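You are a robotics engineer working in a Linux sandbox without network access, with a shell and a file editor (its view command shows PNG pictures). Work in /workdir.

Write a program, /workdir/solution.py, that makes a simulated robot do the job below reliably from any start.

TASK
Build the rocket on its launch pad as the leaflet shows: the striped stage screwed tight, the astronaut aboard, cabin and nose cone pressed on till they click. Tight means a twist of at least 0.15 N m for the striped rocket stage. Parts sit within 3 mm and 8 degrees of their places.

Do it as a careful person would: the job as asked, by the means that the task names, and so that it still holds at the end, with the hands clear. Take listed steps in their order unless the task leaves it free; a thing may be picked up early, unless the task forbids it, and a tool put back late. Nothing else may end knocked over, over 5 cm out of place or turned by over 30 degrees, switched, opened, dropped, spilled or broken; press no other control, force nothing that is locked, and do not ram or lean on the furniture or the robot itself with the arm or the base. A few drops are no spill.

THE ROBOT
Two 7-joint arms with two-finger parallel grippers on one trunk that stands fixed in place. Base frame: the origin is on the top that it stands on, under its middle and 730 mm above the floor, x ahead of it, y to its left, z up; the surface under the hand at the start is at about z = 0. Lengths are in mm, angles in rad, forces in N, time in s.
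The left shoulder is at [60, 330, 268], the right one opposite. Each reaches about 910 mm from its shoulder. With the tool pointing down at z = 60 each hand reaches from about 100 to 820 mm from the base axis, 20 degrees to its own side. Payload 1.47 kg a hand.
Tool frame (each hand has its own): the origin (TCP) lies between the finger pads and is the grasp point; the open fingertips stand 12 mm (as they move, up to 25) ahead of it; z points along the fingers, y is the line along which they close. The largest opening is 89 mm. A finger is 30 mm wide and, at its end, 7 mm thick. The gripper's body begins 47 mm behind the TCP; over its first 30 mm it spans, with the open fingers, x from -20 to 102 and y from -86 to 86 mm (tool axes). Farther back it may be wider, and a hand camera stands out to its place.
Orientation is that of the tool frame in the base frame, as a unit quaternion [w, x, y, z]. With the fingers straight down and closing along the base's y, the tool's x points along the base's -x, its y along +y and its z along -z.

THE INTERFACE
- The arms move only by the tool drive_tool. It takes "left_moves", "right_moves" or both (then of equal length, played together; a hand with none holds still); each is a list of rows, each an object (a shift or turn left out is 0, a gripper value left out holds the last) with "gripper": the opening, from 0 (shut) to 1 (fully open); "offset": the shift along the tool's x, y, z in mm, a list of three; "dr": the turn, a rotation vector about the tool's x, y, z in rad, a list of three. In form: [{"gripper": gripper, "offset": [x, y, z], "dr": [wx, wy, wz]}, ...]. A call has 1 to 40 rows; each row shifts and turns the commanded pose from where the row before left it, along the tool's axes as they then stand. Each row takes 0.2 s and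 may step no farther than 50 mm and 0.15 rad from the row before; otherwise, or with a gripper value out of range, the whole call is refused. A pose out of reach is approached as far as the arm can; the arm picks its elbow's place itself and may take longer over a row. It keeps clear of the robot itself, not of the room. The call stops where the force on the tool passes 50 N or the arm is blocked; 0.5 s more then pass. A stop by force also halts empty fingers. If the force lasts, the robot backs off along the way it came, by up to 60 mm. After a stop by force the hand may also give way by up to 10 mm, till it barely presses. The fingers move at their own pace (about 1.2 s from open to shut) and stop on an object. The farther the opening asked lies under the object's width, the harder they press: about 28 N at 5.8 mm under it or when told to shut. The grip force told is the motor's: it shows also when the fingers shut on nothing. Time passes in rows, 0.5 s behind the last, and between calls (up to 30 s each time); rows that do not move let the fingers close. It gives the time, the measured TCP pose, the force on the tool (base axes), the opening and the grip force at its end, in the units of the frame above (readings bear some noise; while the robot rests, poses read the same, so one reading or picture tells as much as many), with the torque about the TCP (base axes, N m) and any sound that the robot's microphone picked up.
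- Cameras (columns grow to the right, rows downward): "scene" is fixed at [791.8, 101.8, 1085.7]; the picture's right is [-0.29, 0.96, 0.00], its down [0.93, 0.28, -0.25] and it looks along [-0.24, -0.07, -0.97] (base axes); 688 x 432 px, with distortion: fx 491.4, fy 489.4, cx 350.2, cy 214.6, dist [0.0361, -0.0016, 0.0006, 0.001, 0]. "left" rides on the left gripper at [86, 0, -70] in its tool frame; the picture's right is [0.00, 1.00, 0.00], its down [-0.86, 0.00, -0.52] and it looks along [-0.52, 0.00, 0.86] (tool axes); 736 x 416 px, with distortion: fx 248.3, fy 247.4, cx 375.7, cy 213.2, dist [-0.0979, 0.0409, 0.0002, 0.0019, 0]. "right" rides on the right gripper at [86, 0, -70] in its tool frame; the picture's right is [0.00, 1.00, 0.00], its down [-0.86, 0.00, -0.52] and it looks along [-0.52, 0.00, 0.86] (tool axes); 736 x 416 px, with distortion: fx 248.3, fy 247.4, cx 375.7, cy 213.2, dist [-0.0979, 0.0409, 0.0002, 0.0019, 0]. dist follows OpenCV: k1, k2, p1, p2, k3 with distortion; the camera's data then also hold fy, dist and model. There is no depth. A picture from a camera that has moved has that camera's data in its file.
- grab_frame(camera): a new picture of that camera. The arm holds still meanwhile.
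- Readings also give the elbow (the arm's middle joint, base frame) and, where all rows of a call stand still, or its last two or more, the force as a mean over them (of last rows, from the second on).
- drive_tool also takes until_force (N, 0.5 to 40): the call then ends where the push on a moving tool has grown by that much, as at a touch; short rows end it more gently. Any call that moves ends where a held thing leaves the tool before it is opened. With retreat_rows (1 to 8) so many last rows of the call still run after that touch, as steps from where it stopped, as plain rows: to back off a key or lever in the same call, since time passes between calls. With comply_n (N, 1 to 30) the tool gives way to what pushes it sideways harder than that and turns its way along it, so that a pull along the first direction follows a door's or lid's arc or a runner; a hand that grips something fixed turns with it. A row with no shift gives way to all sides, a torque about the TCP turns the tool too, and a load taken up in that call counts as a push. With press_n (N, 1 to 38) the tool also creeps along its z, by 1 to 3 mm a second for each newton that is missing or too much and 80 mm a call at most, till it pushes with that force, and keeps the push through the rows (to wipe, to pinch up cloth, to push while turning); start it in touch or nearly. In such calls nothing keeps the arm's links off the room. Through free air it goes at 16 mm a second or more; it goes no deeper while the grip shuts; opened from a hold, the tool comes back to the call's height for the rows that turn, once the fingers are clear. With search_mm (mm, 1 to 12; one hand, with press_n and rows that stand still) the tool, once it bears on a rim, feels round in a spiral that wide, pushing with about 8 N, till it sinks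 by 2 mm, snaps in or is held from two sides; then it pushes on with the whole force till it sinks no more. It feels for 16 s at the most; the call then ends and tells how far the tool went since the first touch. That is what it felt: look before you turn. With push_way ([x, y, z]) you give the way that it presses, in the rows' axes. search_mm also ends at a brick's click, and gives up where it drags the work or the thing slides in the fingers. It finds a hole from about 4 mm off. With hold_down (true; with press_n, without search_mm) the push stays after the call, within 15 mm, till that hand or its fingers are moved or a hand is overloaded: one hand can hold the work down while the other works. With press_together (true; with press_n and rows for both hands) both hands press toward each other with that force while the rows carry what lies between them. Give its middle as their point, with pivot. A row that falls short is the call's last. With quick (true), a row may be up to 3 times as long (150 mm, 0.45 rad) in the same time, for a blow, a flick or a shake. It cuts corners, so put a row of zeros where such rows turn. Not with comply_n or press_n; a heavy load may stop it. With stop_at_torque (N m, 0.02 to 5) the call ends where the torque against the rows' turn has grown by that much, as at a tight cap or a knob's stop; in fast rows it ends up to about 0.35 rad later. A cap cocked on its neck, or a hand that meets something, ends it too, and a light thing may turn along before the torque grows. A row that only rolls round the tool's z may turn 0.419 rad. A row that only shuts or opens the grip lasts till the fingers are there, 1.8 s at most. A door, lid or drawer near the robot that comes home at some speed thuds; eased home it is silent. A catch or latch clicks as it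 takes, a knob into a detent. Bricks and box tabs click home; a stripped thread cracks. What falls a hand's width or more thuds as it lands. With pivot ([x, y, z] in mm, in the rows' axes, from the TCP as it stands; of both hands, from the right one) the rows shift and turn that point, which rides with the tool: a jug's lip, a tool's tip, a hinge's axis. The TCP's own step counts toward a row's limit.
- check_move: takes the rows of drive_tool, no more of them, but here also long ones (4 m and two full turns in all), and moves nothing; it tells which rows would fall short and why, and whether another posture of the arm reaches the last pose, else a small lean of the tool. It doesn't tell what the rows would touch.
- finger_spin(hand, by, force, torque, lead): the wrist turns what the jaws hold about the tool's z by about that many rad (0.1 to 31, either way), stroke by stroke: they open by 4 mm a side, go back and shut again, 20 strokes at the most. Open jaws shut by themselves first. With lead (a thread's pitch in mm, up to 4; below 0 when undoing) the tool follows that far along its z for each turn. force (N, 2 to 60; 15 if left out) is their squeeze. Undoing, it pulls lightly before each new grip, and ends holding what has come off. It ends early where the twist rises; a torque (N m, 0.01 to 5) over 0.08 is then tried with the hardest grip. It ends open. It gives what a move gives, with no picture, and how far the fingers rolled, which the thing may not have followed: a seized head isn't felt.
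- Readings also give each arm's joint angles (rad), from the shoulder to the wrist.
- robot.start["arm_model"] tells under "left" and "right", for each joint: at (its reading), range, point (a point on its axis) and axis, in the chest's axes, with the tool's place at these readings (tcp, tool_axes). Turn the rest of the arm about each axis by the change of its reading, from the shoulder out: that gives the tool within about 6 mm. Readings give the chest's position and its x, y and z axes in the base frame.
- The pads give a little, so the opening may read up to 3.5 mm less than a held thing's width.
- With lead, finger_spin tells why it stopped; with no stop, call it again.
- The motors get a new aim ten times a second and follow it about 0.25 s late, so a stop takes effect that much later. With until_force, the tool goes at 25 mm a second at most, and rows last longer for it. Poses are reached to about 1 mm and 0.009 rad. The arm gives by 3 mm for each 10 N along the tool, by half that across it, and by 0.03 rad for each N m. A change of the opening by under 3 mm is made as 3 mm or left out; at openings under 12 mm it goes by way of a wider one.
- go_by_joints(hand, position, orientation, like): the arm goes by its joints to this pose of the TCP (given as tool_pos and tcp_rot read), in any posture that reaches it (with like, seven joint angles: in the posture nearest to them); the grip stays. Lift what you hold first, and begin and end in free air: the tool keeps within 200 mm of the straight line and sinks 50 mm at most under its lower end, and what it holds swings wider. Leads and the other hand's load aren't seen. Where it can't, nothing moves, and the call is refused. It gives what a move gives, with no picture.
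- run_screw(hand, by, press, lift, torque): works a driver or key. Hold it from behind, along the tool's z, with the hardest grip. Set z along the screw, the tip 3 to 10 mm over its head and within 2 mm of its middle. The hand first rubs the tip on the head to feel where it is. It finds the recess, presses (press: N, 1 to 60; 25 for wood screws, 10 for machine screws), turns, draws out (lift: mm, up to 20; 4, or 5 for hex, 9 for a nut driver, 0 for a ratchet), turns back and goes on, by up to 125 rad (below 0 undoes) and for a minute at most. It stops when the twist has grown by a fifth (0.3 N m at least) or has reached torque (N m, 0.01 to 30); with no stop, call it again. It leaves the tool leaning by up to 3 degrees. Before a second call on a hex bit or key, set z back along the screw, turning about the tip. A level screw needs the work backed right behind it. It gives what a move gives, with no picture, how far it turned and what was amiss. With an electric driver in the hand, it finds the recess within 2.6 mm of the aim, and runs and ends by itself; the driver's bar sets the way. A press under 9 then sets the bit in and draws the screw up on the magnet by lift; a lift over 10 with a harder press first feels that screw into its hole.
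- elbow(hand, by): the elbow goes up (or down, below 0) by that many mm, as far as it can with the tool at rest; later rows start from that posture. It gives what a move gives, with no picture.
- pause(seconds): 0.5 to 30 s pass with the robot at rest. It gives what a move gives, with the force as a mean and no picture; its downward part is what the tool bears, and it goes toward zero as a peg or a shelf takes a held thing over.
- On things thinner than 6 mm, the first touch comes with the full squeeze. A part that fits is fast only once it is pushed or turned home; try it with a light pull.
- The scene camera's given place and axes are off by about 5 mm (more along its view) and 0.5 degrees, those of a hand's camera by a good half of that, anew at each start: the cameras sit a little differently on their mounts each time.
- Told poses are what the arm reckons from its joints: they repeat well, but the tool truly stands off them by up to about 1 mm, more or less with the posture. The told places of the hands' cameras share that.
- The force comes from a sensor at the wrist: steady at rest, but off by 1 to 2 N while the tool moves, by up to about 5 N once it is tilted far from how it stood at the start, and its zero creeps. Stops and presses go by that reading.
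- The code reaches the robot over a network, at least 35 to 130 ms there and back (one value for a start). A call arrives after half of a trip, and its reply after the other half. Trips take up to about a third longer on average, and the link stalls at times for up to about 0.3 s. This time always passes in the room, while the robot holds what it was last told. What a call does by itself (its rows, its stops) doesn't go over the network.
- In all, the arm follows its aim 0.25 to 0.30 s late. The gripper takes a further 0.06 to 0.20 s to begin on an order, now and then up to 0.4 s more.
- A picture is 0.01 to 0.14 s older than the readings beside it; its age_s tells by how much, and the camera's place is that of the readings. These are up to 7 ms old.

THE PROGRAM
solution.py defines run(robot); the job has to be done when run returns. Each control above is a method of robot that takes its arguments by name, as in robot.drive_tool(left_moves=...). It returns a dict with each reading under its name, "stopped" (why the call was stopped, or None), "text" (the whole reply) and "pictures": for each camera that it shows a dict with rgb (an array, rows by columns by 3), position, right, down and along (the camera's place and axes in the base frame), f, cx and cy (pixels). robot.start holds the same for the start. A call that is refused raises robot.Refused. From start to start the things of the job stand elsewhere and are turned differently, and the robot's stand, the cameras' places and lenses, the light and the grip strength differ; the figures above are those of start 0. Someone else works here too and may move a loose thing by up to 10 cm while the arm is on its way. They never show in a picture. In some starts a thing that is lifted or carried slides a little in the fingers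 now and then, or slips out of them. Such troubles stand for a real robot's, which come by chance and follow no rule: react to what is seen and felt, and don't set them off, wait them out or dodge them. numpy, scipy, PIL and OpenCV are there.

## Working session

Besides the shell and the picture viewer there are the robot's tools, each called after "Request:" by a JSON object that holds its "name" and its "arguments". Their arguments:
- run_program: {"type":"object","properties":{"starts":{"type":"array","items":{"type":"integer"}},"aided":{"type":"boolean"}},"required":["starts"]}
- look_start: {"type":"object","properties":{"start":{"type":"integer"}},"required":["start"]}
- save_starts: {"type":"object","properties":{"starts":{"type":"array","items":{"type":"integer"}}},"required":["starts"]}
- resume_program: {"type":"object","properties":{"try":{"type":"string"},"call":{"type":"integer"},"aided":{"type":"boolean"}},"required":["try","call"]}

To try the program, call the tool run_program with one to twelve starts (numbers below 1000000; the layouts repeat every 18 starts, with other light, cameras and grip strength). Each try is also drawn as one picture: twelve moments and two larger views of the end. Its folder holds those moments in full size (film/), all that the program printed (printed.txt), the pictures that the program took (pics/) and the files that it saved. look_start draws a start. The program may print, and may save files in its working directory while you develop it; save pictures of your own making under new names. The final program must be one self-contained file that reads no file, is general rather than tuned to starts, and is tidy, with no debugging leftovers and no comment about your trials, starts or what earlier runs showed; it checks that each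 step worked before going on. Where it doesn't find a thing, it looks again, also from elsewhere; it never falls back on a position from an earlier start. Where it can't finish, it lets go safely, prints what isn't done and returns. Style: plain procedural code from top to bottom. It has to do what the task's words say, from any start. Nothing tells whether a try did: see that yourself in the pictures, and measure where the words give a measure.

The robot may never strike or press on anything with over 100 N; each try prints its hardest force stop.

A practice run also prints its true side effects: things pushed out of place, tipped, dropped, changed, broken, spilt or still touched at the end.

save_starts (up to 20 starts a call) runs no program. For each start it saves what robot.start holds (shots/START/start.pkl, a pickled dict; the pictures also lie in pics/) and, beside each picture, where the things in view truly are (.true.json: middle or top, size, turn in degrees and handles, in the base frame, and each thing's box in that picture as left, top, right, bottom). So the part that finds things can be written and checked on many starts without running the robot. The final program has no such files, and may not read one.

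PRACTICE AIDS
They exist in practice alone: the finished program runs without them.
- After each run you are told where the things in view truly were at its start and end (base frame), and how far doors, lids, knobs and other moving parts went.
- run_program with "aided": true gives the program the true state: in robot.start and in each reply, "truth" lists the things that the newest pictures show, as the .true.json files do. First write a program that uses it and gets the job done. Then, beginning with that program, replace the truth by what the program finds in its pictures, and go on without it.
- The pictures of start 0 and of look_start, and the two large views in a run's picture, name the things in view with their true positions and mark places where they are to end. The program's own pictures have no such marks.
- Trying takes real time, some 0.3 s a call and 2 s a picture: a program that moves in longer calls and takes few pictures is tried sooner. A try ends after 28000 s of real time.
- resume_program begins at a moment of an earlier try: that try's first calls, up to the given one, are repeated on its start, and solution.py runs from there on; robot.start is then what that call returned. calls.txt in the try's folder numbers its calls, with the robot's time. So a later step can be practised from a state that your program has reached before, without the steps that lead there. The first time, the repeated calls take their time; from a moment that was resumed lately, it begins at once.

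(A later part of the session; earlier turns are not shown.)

View /workdir/tmp/a.png

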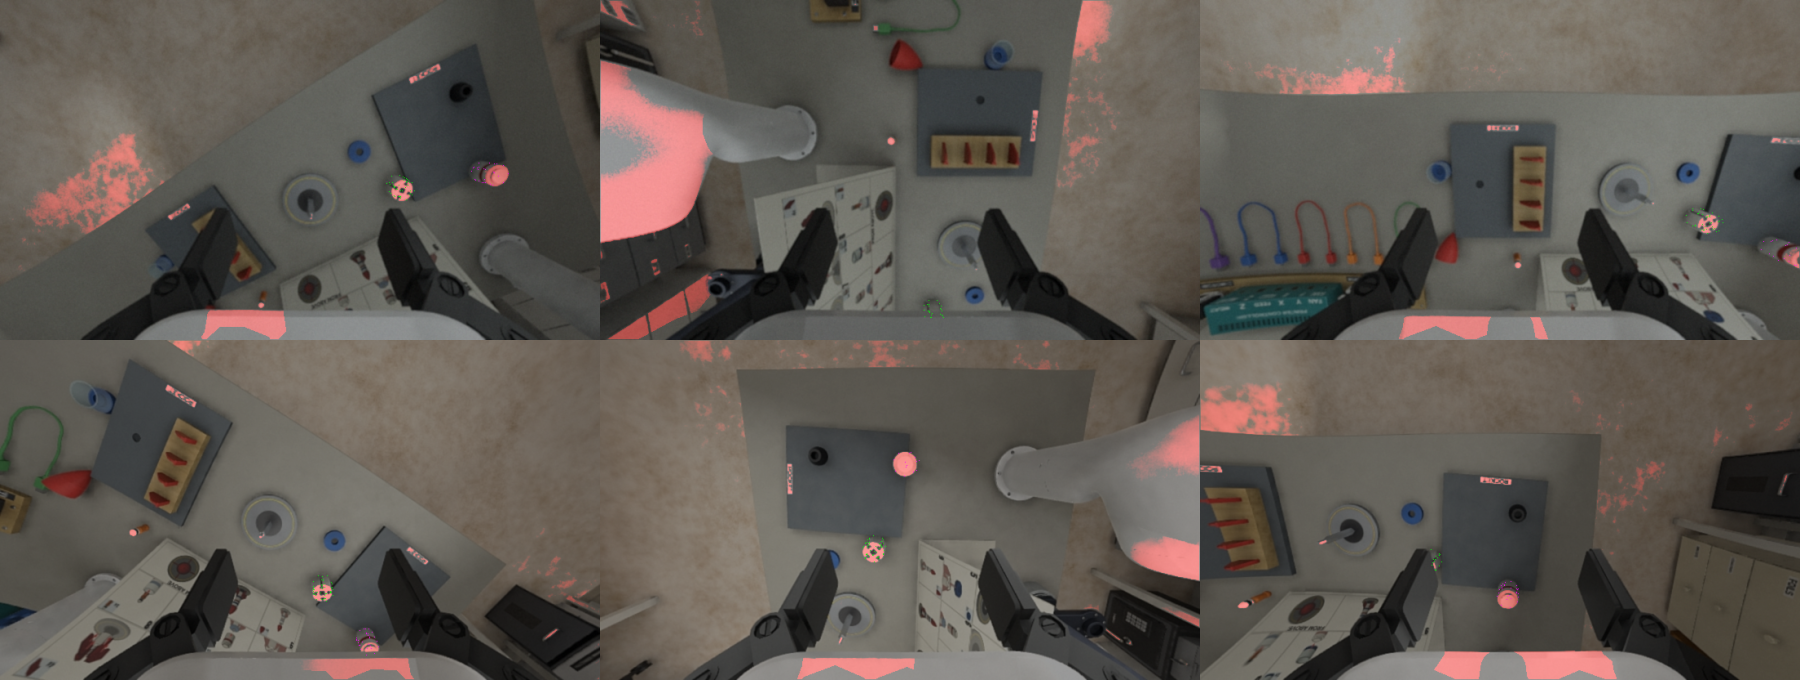

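```bash
cd /workdir && wc -l src/* && cat build.sh && cat src/a_head.py src/b_shapes.py
```

```text
   85 src/a_head.py
  167 src/b_shapes.py
   75 src/c_parts.py
  103 src/d_vision.py
  272 src/e_arms.py
   73 src/f_look.py
  228 src/g_find.py
  122 src/h_grasp.py
   45 src/j_build.py
   26 src/x1.py
   23 src/x2.py
   45 src/x3.py
   39 src/x4.py
   66 src/x5.py
   14 src/x6.py
   93 src/xlib.py
   75 src/z_dev.py
 1551 total
#!/bin/bash
# build.sh [experiment file]  -> solution.py ; "build.sh final" leaves the dev wrapper out
cd /workdir
if [ "$1" = final ]; then cat src/[a-m]_*.py > solution.py
else cat src/[a-m]_*.py $1 src/z_dev.py > solution.py; fi
python3 -m py_compile solution.py && wc -l solution.py
"""Builds the toy rocket on its launch pad with two arms.

Lengths are in mm, angles in rad, forces in N. A pose is a 4 x 4 matrix. Every part is found by
fitting its known shape to the edges in pictures of the hand cameras: where it lies, how it sits
in the fingers and where it has come to rest on the rocket.
"""
import itertools

import cv2
import numpy as np
from scipy.optimize import linear_sum_assignment
from scipy.spatial.transform import Rotation

X, Y, Z = np.eye(3)
HANDS = ("left", "right")


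# ------------------------------------------------------------------------------------ geometry

def unit(v):
    v = np.asarray(v, float)
    return v / (np.linalg.norm(v, axis=-1, keepdims=True) + 1e-12)


def turn(vector):
    """Rotation matrix of a rotation vector."""
    return cv2.Rodrigues(np.asarray(vector, float))[0]


def turn_vector(matrix):
    return Rotation.from_matrix(matrix).as_rotvec()


def frame(origin=(0, 0, 0), axes=np.eye(3)):
    pose = np.eye(4)
    pose[:3, :3], pose[:3, 3] = axes, origin
    return pose


def shift(x=0.0, y=0.0, z=0.0):
    return frame((x, y, z))


def spin(angle, axis=Z):
    return frame(axes=turn(angle * axis))


def inverse(pose):
    return frame(-pose[:3, :3].T @ pose[:3, 3], pose[:3, :3].T)


def carry(pose, points):
    return points @ pose[:3, :3].T + pose[:3, 3]


def angle_between(a, b):
    return float(np.arccos(np.clip(unit(a) @ unit(b), -1, 1)))


def swing(a, b):
    """The smallest rotation that takes direction a to direction b."""
    normal = np.cross(unit(a), unit(b))
    if np.linalg.norm(normal) < 1e-9:
        normal = np.cross(a, X if abs(a[0]) < 0.9 else Y)
    return turn(unit(normal) * angle_between(a, b))


def wrap(angle, period=2 * np.pi):
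    return (angle + period / 2) % period - period / 2


def heading(vector):
    return float(np.arctan2(vector[1], vector[0]))


def level(angle):
    """The horizontal direction with this heading."""
    return np.array([np.cos(angle), np.sin(angle), 0.0])


def moved(pose, step, about):
    """The pose shifted by step[:3] and turned by the rotation vector step[3:] about a point."""
    rotation = turn(step[3:])
    return frame(about + step[:3] - rotation @ about, rotation) @ pose


# -------------------------------------------------------------------------------------- shapes

def section(polygons):
    """A table of the depth (below 0: distance) of points in a plane figure."""
    corners = np.vstack(polygons)
    pitch = max(0.25, np.ptp(corners, axis=0).max() / 300)
    low, high = corners.min(0) - 24 * pitch, corners.max(0) + 24 * pitch
    grid = np.stack(np.meshgrid(*[np.arange(a, b, pitch) for a, b in zip(low, high)], indexing="ij"), -1)
    distance, inside = np.full(grid.shape[:2], np.inf), np.zeros(grid.shape[:2], bool)
    for polygon in polygons:
        for a, b in zip(polygon, np.roll(polygon, -1, 0)):
            side, offset = b - a, grid - a
            share = np.clip(offset @ side / (side @ side + 1e-12), 0, 1)
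            distance = np.minimum(distance, np.linalg.norm(offset - share[..., None] * side, axis=-1))
            spanned = (a[1] > grid[..., 1]) != (b[1] > grid[..., 1])
            inside ^= spanned & ((offset[..., 0] * side[1] < offset[..., 1] * side[0]) == (side[1] > 0))
    return dict(low=low, pitch=pitch, table=np.where(inside, distance, -distance).astype(np.float32))


def section_depth(figure, u, v):
    i, j = (u - figure["low"][0]) / figure["pitch"], (v - figure["low"][1]) / figure["pitch"]
    rows, columns = figure["table"].shape
    ci, cj = np.clip(i, 0, rows - 1), np.clip(j, 0, columns - 1)
    inner, beyond = figure["table"][(ci + 0.5).astype(int), (cj + 0.5).astype(int)], np.hypot(i - ci, j - cj) * figure["pitch"]
    return np.where(beyond > 0, -np.hypot(inner, beyond), inner)


def spread(a, b, spacing):
    """Evenly spaced points between a and b."""
    count = max(1, round(np.linalg.norm(b - a) / spacing))
    return a + (np.arange(count)[:, None] + 0.5) / count * (b - a)


def circle(radius, height, spacing):
    count = max(12, round(2 * np.pi * radius / spacing))
    out = np.array([level(a) for a in (np.arange(count) + 0.5) * 2 * np.pi / count])
    return radius * out + height * Z, out


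def lathe(corners, spacing=2.5, clear=False):
    """A turned piece. Its outline runs from the bottom up and outside first, as (radius, height,
    colour of the side that begins there); sides without a colour are not looked for."""
    outline = np.array([corner[:2] for corner in corners], float)
    paints = [corner[2] for corner in corners]
    sides = np.roll(outline, -1, 0) - outline
    normals = unit(sides[:, ::-1] * [1, -1])
    piece = dict(edges=[], walls=[], skin=[], clear=clear, cut=False, frame=None)
    for k, (radius, height) in enumerate(outline):
        sharp = normals[k] @ normals[k - 1] < 0.68 or paints[k] != paints[k - 1]
        if radius > 0 and sharp and (paints[k] or paints[k - 1]):
            points, out = circle(radius, height, spacing)
            piece["edges"].append(np.hstack([points, np.cross(Z, out)]))
        if paints[k]:
            if normals[k, 0] > 0.3:
                piece["walls"] += [[*at, *normals[k]] for at in spread(outline[k], outline[k] + sides[k], spacing)]
            for r, z in spread(outline[k], outline[k] + sides[k], 2.4 * spacing):
                points, out = circle(r, z, 2.8 * spacing)
                piece["skin"] += [(p, normals[k, 0] * o + normals[k, 1] * Z, paints[k]) for p, o in zip(points, out)]
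    mirrored = np.vstack([outline, outline[::-1] * [-1, 1]])
    solid = outline[0, 0] == 0 and outline[-1, 0] == 0
    piece["figure"] = section([np.delete(mirrored, [len(outline), -1], 0) if solid else outline])
    piece["corners"] = np.vstack([circle(r, z, max(r, 1) / 4)[0] for r, z in outline])
    return piece


def prism(polygons, low, high, paint, pose=np.eye(4), spacing=2.5, cut=False):
    """A piece of even thickness: counter-clockwise polygons in x and y, from z = low to high."""
    polygons = [np.array(polygon, float) for polygon in polygons]
    piece = dict(edges=[], walls=[], skin=[], clear=False, cut=cut, frame=inverse(pose), span=(low, high),
                 figure=section(polygons))
    lines, skin = [], []
    for polygon in polygons:
        for a, b in zip(polygon, np.roll(polygon, -1, 0)):
            lines += [(np.r_[a, low], np.r_[b, low]), (np.r_[a, high], np.r_[b, high]), (np.r_[a, low], np.r_[a, high])]
            for at in spread(a, b, 2.4 * spacing):
                skin += [(p, np.cross(unit(np.r_[b - a, 0]), Z)) for p in spread(np.r_[at, low], np.r_[at, high], 2.4 * spacing)]
    corners = np.vstack(polygons)
    for at in itertools.product(*[spread(a, b, 2.4 * spacing)[:, 0] for a, b in zip(corners.min(0)[:, None], corners.max(0)[:, None])]):
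        if section_depth(piece["figure"], *np.array(at)) > 1:
            skin += [(np.r_[at, low], -Z), (np.r_[at, high], Z)]
    if paint:
        for a, b in lines:
            points = carry(pose, spread(a, b, spacing))
            piece["edges"].append(np.hstack([points, np.tile(pose[:3, :3] @ unit(b - a), (len(points), 1))]))
        piece["skin"] = [] if cut else [(carry(pose, p), pose[:3, :3] @ n, paint) for p, n in skin]
    piece["corners"] = carry(pose, np.array([a for line in lines for a in line]))
    return piece


def rectangle(x0, x1, y0, y1):
    return [(x0, y0), (x1, y0), (x1, y1), (x0, y1)]


def piece_depth(piece, points):
    if piece["frame"] is None:
        return section_depth(piece["figure"], np.hypot(points[..., 0], points[..., 1]), points[..., 2])
    local = carry(piece["frame"], points)
    across = section_depth(piece["figure"], local[..., 0], local[..., 1])
    along = np.minimum(local[..., 2] - piece["span"][0], piece["span"][1] - local[..., 2])
    return np.where((across < 0) & (along < 0), -np.hypot(across, along), np.minimum(across, along))


def depth(shape, points, opaque=False):
    """How deep points lie in a shape (below 0: how far outside it)."""
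    result = np.full(points.shape[:-1], -np.inf)
    for piece in shape["pieces"]:
        if not (opaque and piece["clear"]):
            inner = piece_depth(piece, points)
            result = np.minimum(result, -inner) if piece["cut"] else np.maximum(result, inner)
    return result


def assemble(*pieces):
    """A shape from pieces, with the edges and the coloured points that lie on its outside."""
    shape = dict(pieces=pieces)
    edges = [np.zeros((0, 6))]
    for piece in pieces:
        for points in piece["edges"]:
            keep = np.ones(len(points), bool)
            for other in pieces:
                if other is not piece and not piece["cut"]:
                    keep &= piece_depth(other, points[:, :3] * [0.99, 0.99, 1] if other["cut"] else points[:, :3]) < (-0.3 if other["cut"] else 0.3)
            edges.append(points[keep])
    skin = [spot for piece in pieces for spot in piece["skin"]]
    spots, normals = (np.array([spot[k] for spot in skin]).reshape(-1, 3) for k in (0, 1))
    outside = np.flatnonzero((depth(shape, spots + 0.8 * normals) < 0) & (depth(shape, spots - 0.6 * normals) > 0))
    outside = np.random.default_rng(0).permutation(outside)
    corners = np.vstack([piece["corners"] for piece in pieces if not piece["cut"]])
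    middle = (corners.min(0) + corners.max(0)) / 2
    shape.update(edges=np.vstack(edges), walls=np.array([w for piece in pieces for w in piece["walls"]]).reshape(-1, 4),
                 spots=spots[outside], normals=normals[outside], paints=np.array([spot[2] for spot in skin])[outside],
                 corners=corners, middle=middle, radius=np.linalg.norm(corners - middle, axis=1).max())
    return shape


def outline(shape, eye):
    """Points and directions of a shape's edges, and of its round walls as seen from an eye."""
    r, z, out, up = shape["walls"].T
    cosine = (r - up * (eye[2] - z) / out) / (np.hypot(*eye[:2]) + 1e-9)
    seen = np.abs(cosine) < 0.98
    parts = [shape["edges"]]
    for sign in (1, -1):
        angle = heading(eye) + sign * np.arccos(cosine[seen])
        c, s = np.cos(angle), np.sin(angle)
        parts.append(np.c_[r[seen] * c, r[seen] * s, z[seen], -up[seen] * c, -up[seen] * s, out[seen]])
    both = np.vstack(parts)
    return both[:, :3], both[:, 3:]


def hidden(points, eye, solids):
    """Which points are hidden from the eye by the solids, given as (shape, pose, least depth)."""
    covered = np.zeros(len(points), bool)
    for shape, pose, least in solids:
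        back = inverse(pose)
        local, source = carry(back, points), carry(back, eye)
        rays = unit(source - local)
        closest = ((shape["middle"] - local) * rays).sum(1)
        half = np.sqrt(np.maximum((shape["radius"] + 2) ** 2 - ((shape["middle"] - local) ** 2).sum(1) + closest ** 2, 0))
        near, far = np.maximum(closest - half, 0.8), np.minimum(closest + half, np.linalg.norm(source - local, axis=1))
        hit = np.flatnonzero((far > near) & ~covered)
        if len(hit):
            along = near[hit, None] + (far - near)[hit, None] * np.linspace(0, 1, 36) ** 1.3
            samples = (local[hit, None] + along[..., None] * rays[hit, None]).astype(np.float32)
            covered[hit] = depth(shape, samples, opaque=True).max(1) > least
    return covered
```

```bash
cd /workdir && cat src/c_parts.py src/d_vision.py
```

```text
# --------------------------------------------------------------------------- the kit and the hand

UPRIGHT = frame(axes=np.array([X, Z, -Y]).T)
SIDEWAYS = frame(axes=np.array([Y, Z, X]).T)
T_SLOT = np.array([(13.2, -4.9), (17.9, -4.9), (17.9, -2.3), (23.9, -2.3), (23.9, 2.3), (17.9, 2.3), (17.9, 4.9), (13.2, 4.9)])
BOARD = prism([rectangle(-120, 120, -140, 140)], 0, 12, "slate", spacing=7)

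SHAPES = {
    "pad": assemble(
        lathe([(0, 0, None), (68, 0, None), (68, 10.5, None), (67.2, 11, "grey"), (59.95, 12.1, "yellow"), (57.25, 12.1, "grey"),
               (31.2, 12.1, "steel"), (0, 12.1, None)], 4),
        prism([rectangle(-6, 6, -6, 6)], 12, 84.4, "steel"),
        lathe([(0, 84, None), (4, 84, None), (4, 91, "steel"), (4, 101.8, "steel"), (3, 104.4, "steel"), (0, 104.4, None)], 1.5)),
    "nozzle": assemble(lathe([(8.7, 0, "black"), (20.7, 0, "black"), (20.7, 8, "black"), (14, 24, "black"), (8.7, 24, None)], 2)),
    "tail": assemble(
        lathe([(0, 0, "white"), (24.1, 0, "white"), (24.1, 44, "white"), (0, 44, None)]),
        prism([T_SLOT @ turn(k * np.pi / 2 * Z)[:2, :2] for k in range(4)], 4.7, 44.01, "white", cut=True),
        prism([rectangle(-6.15, 6.15, -6.15, 6.15)], -0.01, 44.01, "white", cut=True)),
    "fin": assemble(
        prism([[(4.2, 22.3), (12, 20.6), (34, 0), (45, 0), (45, 32.3), (22, 55.6), (11.4, 60), (4.2, 60)]], -2, 2, "red", UPRIGHT, 2),
        prism([rectangle(0, 4.2, 22.3, 60)], -4.6, 4.6, "red", UPRIGHT, 2)),
    "ring": assemble(lathe([(8.8, 0, "blue"), (26, 0, "blue"), (26, 9.9, "blue"), (8.8, 9.9, None)])),
    "stage": assemble(lathe([(4.5, 0, "white"), (24, 0, "white"), (24, 30, "red"), (24, 37.9, "white"), (24, 50, "white"),
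                             (17, 50, "white"), (17, 55.5, "white"), (15.5, 57, "white"), (0, 57, None), (0, 16, None), (4.5, 16, None)])),
    "cabin": assemble(
        lathe([(0, 7, None), (17.3, 7, None), (17.3, 0, "blue"), (24, 0, "blue"), (24, 11.8, "blue"), (11.9, 11.8, "blue"), (11.9, 16.7, "blue"), (9.7, 16.7, None),
               (9.7, 11.8, None), (0, 11.8, None)]),
        lathe([(21, 11.8, None), (24, 11.8, "glass"), (24, 40, "glass"), (21, 40, None)], clear=True)),
    "astronaut": assemble(lathe([(0, 0, "orange"), (8.9, 0, "orange"), (8.9, 4.6, "orange"), (7.75, 8.6, "orange"), (8.75, 23.5, "orange"),
                                 (5.7, 29.9, "white"), (7.0, 32.4, "white"), (7.9, 34.9, "black"), (7.9, 39.5, "white"),
                                 (7.6, 42, "white"), (4.3, 46, "white"), (0, 46, None)], 1.5)),
    "nose": assemble(lathe([(24.4, 0, "red"), (27.45, 0, "red"), (27.6, 10, "red"), (26.1, 20, "red"), (23.25, 30, "red"), (19.25, 40, "red"),
                            (14.5, 50, "red"), (8.5, 60, "red"), (1.1, 69.4, "red"), (0, 69.4, None), (0, 30, None), (12.2, 30, None),
                            (12.2, 7, "red"), (24.4, 7, None)])),
    "hull board": assemble(BOARD),
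    "fin board": assemble(BOARD, prism([rectangle(-95, -25, -90, 110)], 12, 34, "wood", spacing=6)),
    "leaflet": assemble(prism([[(-92, 0), (96, 0), (10, 180)]], -205, 205, None, SIDEWAYS),
                        prism([[(-94, 0), (52, 259), (50, 260), (-96, 1)]], -210, 210, "paper", SIDEWAYS, 12)),
    "stand": assemble(lathe([(0, 0, None), (52, 0, None), (52, 70, None), (25, 100, None), (25, 900, None), (0, 900, None)]),
                      *[prism([circle(66, 0, 25)[0][:, :2] + (60, y)], 0, 150, None) for y in (-330, 330)]),
}
FINS = ("fin 1", "fin 2", "fin 3", "fin 4")

CAMERA_MOUNT = frame((86, 0, -70), np.array([[0, 1, 0], [-0.8559, 0, -0.5172], [-0.5172, 0, 0.8559]]).T)
FINGER = assemble(prism([[(0, 0), (0, -42), (6, -60), (40, -85), (52, -68), (22, -42), (13, -38), (13, -11), (7, -10), (7, 0)]],
                        -15, 15, None, SIDEWAYS))
FULL_GAP = 89.0

STATE = {"mount error": {camera: np.eye(4) for camera in HANDS + ("scene",)}, "things": {}, "aim": {},
         "held": dict.fromkeys(HANDS), "tare": dict.fromkeys(HANDS, np.zeros(6)), "clicks": 0, "table": {}}


def kind_of(name):
    return "fin" if name in FINS else name


def finger_reach(gap):
    """How far the fingertips stand ahead of the TCP at an opening."""
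    return float(np.sqrt(55 ** 2 - (gap / 2 - 9) ** 2) - 29.8)


def finger_poses(gap):
    return [spin(angle) @ shift(0, gap / 2, finger_reach(gap)) for angle in (0, np.pi)]


def hand_balls(gap):
    """Balls (x, y, z, radius) in the tool frame that cover the hand."""
    finger = [(x, 3.5, z, 3.5) for x in (-11.5, -4, 4, 11.5) for z in (-3.5, -10)]
    finger += [(x, 6.5, z, 7) for x in (-9, 0, 9) for z in (-18, -27, -36)] + [(0, 14, -50, 17), (0, 27, -64, 17), (0, 37, -74, 19)]
    balls = [(x, side * (y + gap / 2), z + finger_reach(gap), r) for x, y, z, r in finger for side in (1, -1)]
    balls += [(x, y, -58, 13) for x in (-12, 12) for y in (-42, -21, 0, 21, 42)] + [(0, y, -82, 31) for y in (-27, 0, 27)]
    balls += [(0, y, z, 41) for y in (-18, 18) for z in (-112, -145)] + [(0, 0, -180, 48)]
    balls += [(92, 0, -81, 25), (68, 0, -98, 14), (50, 0, -110, 14)]
    return np.array(balls, float)

# ------------------------------------------------------------------------------------ pictures

def make_view(picture, camera, gap=None):
    """What is kept of a picture. A hand camera's place also tells the tool's pose."""
    u, _, v = np.linalg.svd(np.array([picture["right"], picture["down"], picture["along"]], float).T)
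    told = frame(picture["position"], u @ v)
    rgb = cv2.GaussianBlur(np.asarray(picture["rgb"], np.float32), (0, 0), 0.6)
    view = dict(camera=camera, told=told, rgb=rgb, focal=np.array([picture["f"], picture.get("fy", picture["f"])]),
                centre=np.array([picture["cx"], picture["cy"]]), dist=picture.get("dist", np.zeros(5)), blockers=[])
    if camera in HANDS:
        view["tool"] = told @ inverse(CAMERA_MOUNT)
        view["blockers"] = [(FINGER, view["tool"] @ pose, -1.2) for pose in finger_poses(gap)]
    mask_robot(view)
    return view


def camera_pose(view):
    return view["told"] @ STATE["mount error"][view["camera"]]


def project(view, points):
    local = carry(inverse(camera_pose(view)), points)
    x, y = (local[..., k] / np.maximum(local[..., 2], 1) for k in (0, 1))
    k1, k2, p1, p2, k3 = view["dist"]
    square = np.minimum(x * x + y * y, 4)
    radial = 1 + square * (k1 + square * (k2 + square * k3))
    bent = [x * radial + 2 * p1 * x * y + p2 * (square + 2 * x * x), y * radial + p1 * (square + 2 * y * y) + 2 * p2 * x * y]
    return np.stack(bent, -1) * view["focal"] + view["centre"]


def in_picture(view, pixels, margin=3):
    """Which pixels lie in the picture and are not taken by the palm or the other arm."""
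    rows, columns = view["rgb"].shape[:2]
    u, v = (np.clip(pixels[..., k], 0, size - 1).astype(int) for k, size in enumerate((columns, rows)))
    rows -= 24 * (view["camera"] in HANDS)
    return (u > margin) & (v > margin) & (u < columns - margin) & (v < rows - margin) & (view["unobstructed"][v, u] > 0)


def sample(image, pixels):
    pixels = pixels.astype(np.float32).reshape(len(pixels), -1, 2)
    return cv2.remap(image, pixels[..., 0], pixels[..., 1], cv2.INTER_LINEAR, borderMode=cv2.BORDER_REPLICATE)


def seen_outline(view, shape, pose, others=()):
    """The visible points of a shape's outline, with their directions."""
    eye = camera_pose(view)[:3, 3]
    points, tangents = outline(shape, carry(inverse(pose), eye))
    points, tangents = carry(pose, points), tangents @ pose[:3, :3].T
    keep = in_picture(view, project(view, points)) & (np.abs((unit(eye - points) * tangents).sum(1)) < 0.97)
    points, tangents = points[keep], tangents[keep]
    keep = ~hidden(points, eye, view["blockers"] + [(shape, pose, 0.3), *others])
    return points[keep], tangents[keep]


def match_edges(view, points, tangents, reach):
    """Looks across the outline for the picture's edges. Gives for each point the pixels that it
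    moves across its edge for a mm along x, y and z, the pixels to that edge and its clearness."""
    if len(points) == 0:
        return np.zeros((0, 3)), np.zeros(0), np.zeros(0)
    pixels = project(view, points[:, None] + 0.1 * np.vstack([np.zeros(3), np.eye(3)]))
    slopes = (pixels[:, 1:] - pixels[:, :1]) / 0.1
    along = unit(np.einsum("ni,nij->nj", tangents, slopes))
    across = along[:, ::-1] * [1, -1]
    offsets = np.arange(-reach - 1, reach + 1.1, 0.5)
    line = pixels[:, :1] + offsets[:, None] * across[:, None]
    before, after = (sample(view["rgb"], line + side * along[:, None]) for side in (-0.8, 0.8))
    colour = (before + after) / 2
    change = np.linalg.norm(colour[:, 2:] - colour[:, :-2], axis=2)
    clean = change - 0.6 * np.linalg.norm(after - before, axis=2)[:, 1:-1]
    contrast = np.maximum(clean - 1.0, 0) / (0.035 * colour[:, 1:-1].mean(2) + 3.5)
    peak = (change[:, 1:-1] >= change[:, :-2]) & (change[:, 1:-1] > change[:, 2:])
    clearness = (contrast / (contrast + 1))[:, 1:-1] * peak
    best = np.argmax(clearness * np.exp(-0.9 * (offsets[2:-2] / reach) ** 2), 1)
    rows = np.arange(len(points))
    a, b, c = (change[rows, best + k] for k in range(3))
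    distance = offsets[2:-2][best] + np.clip(0.25 * (a - c) / np.minimum(a - 2 * b + c, -1e-6), -0.25, 0.25)
    return np.einsum("nij,nj->ni", slopes, across), distance, clearness[rows, best]


def edge_rows(view, points, tangents, reach, about):
    """Weighted equations for a step of the outline: its shift, and its turn about a point."""
    slopes, distance, clearness = match_edges(view, points, tangents, reach)
    weight = clearness / (1 + (distance / (0.4 * reach)) ** 2) / (0.4 + 0.25 * reach)
    return np.hstack([slopes, np.cross(points - about, slopes)]) * weight[:, None], distance * weight


def fit(shape, pose, views, reaches=(5, 3, 2, 1.5), slack=(20, 20, 20, 0.5, 0.5, 0.5), axes=np.eye(3), others=()):
    """Moves a shape till its outline lies on the edges in the views. The slack tells how far it
    may be from the given pose, along and about the axes."""
    stiffness = np.kron(np.eye(2), axes.T) / np.array(slack)[:, None]
    gone = np.zeros(6)
    for reach in reaches:
        seen = [[carry(inverse(pose), points), tangents @ pose[:3, :3]]
                for points, tangents in (seen_outline(view, shape, pose, others) for view in views)]
        for _ in range(2):
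            middle = carry(pose, shape["middle"])
            blocks = [edge_rows(view, carry(pose, points), tangents @ pose[:3, :3].T, reach, middle)
                      for view, (points, tangents) in zip(views, seen)] + [(stiffness, -stiffness @ gone)]
            step = np.linalg.lstsq(np.vstack([b[0] for b in blocks]), np.concatenate([b[1] for b in blocks]), rcond=None)[0]
            pose, gone = moved(pose, step, middle), gone + step
    return pose
```

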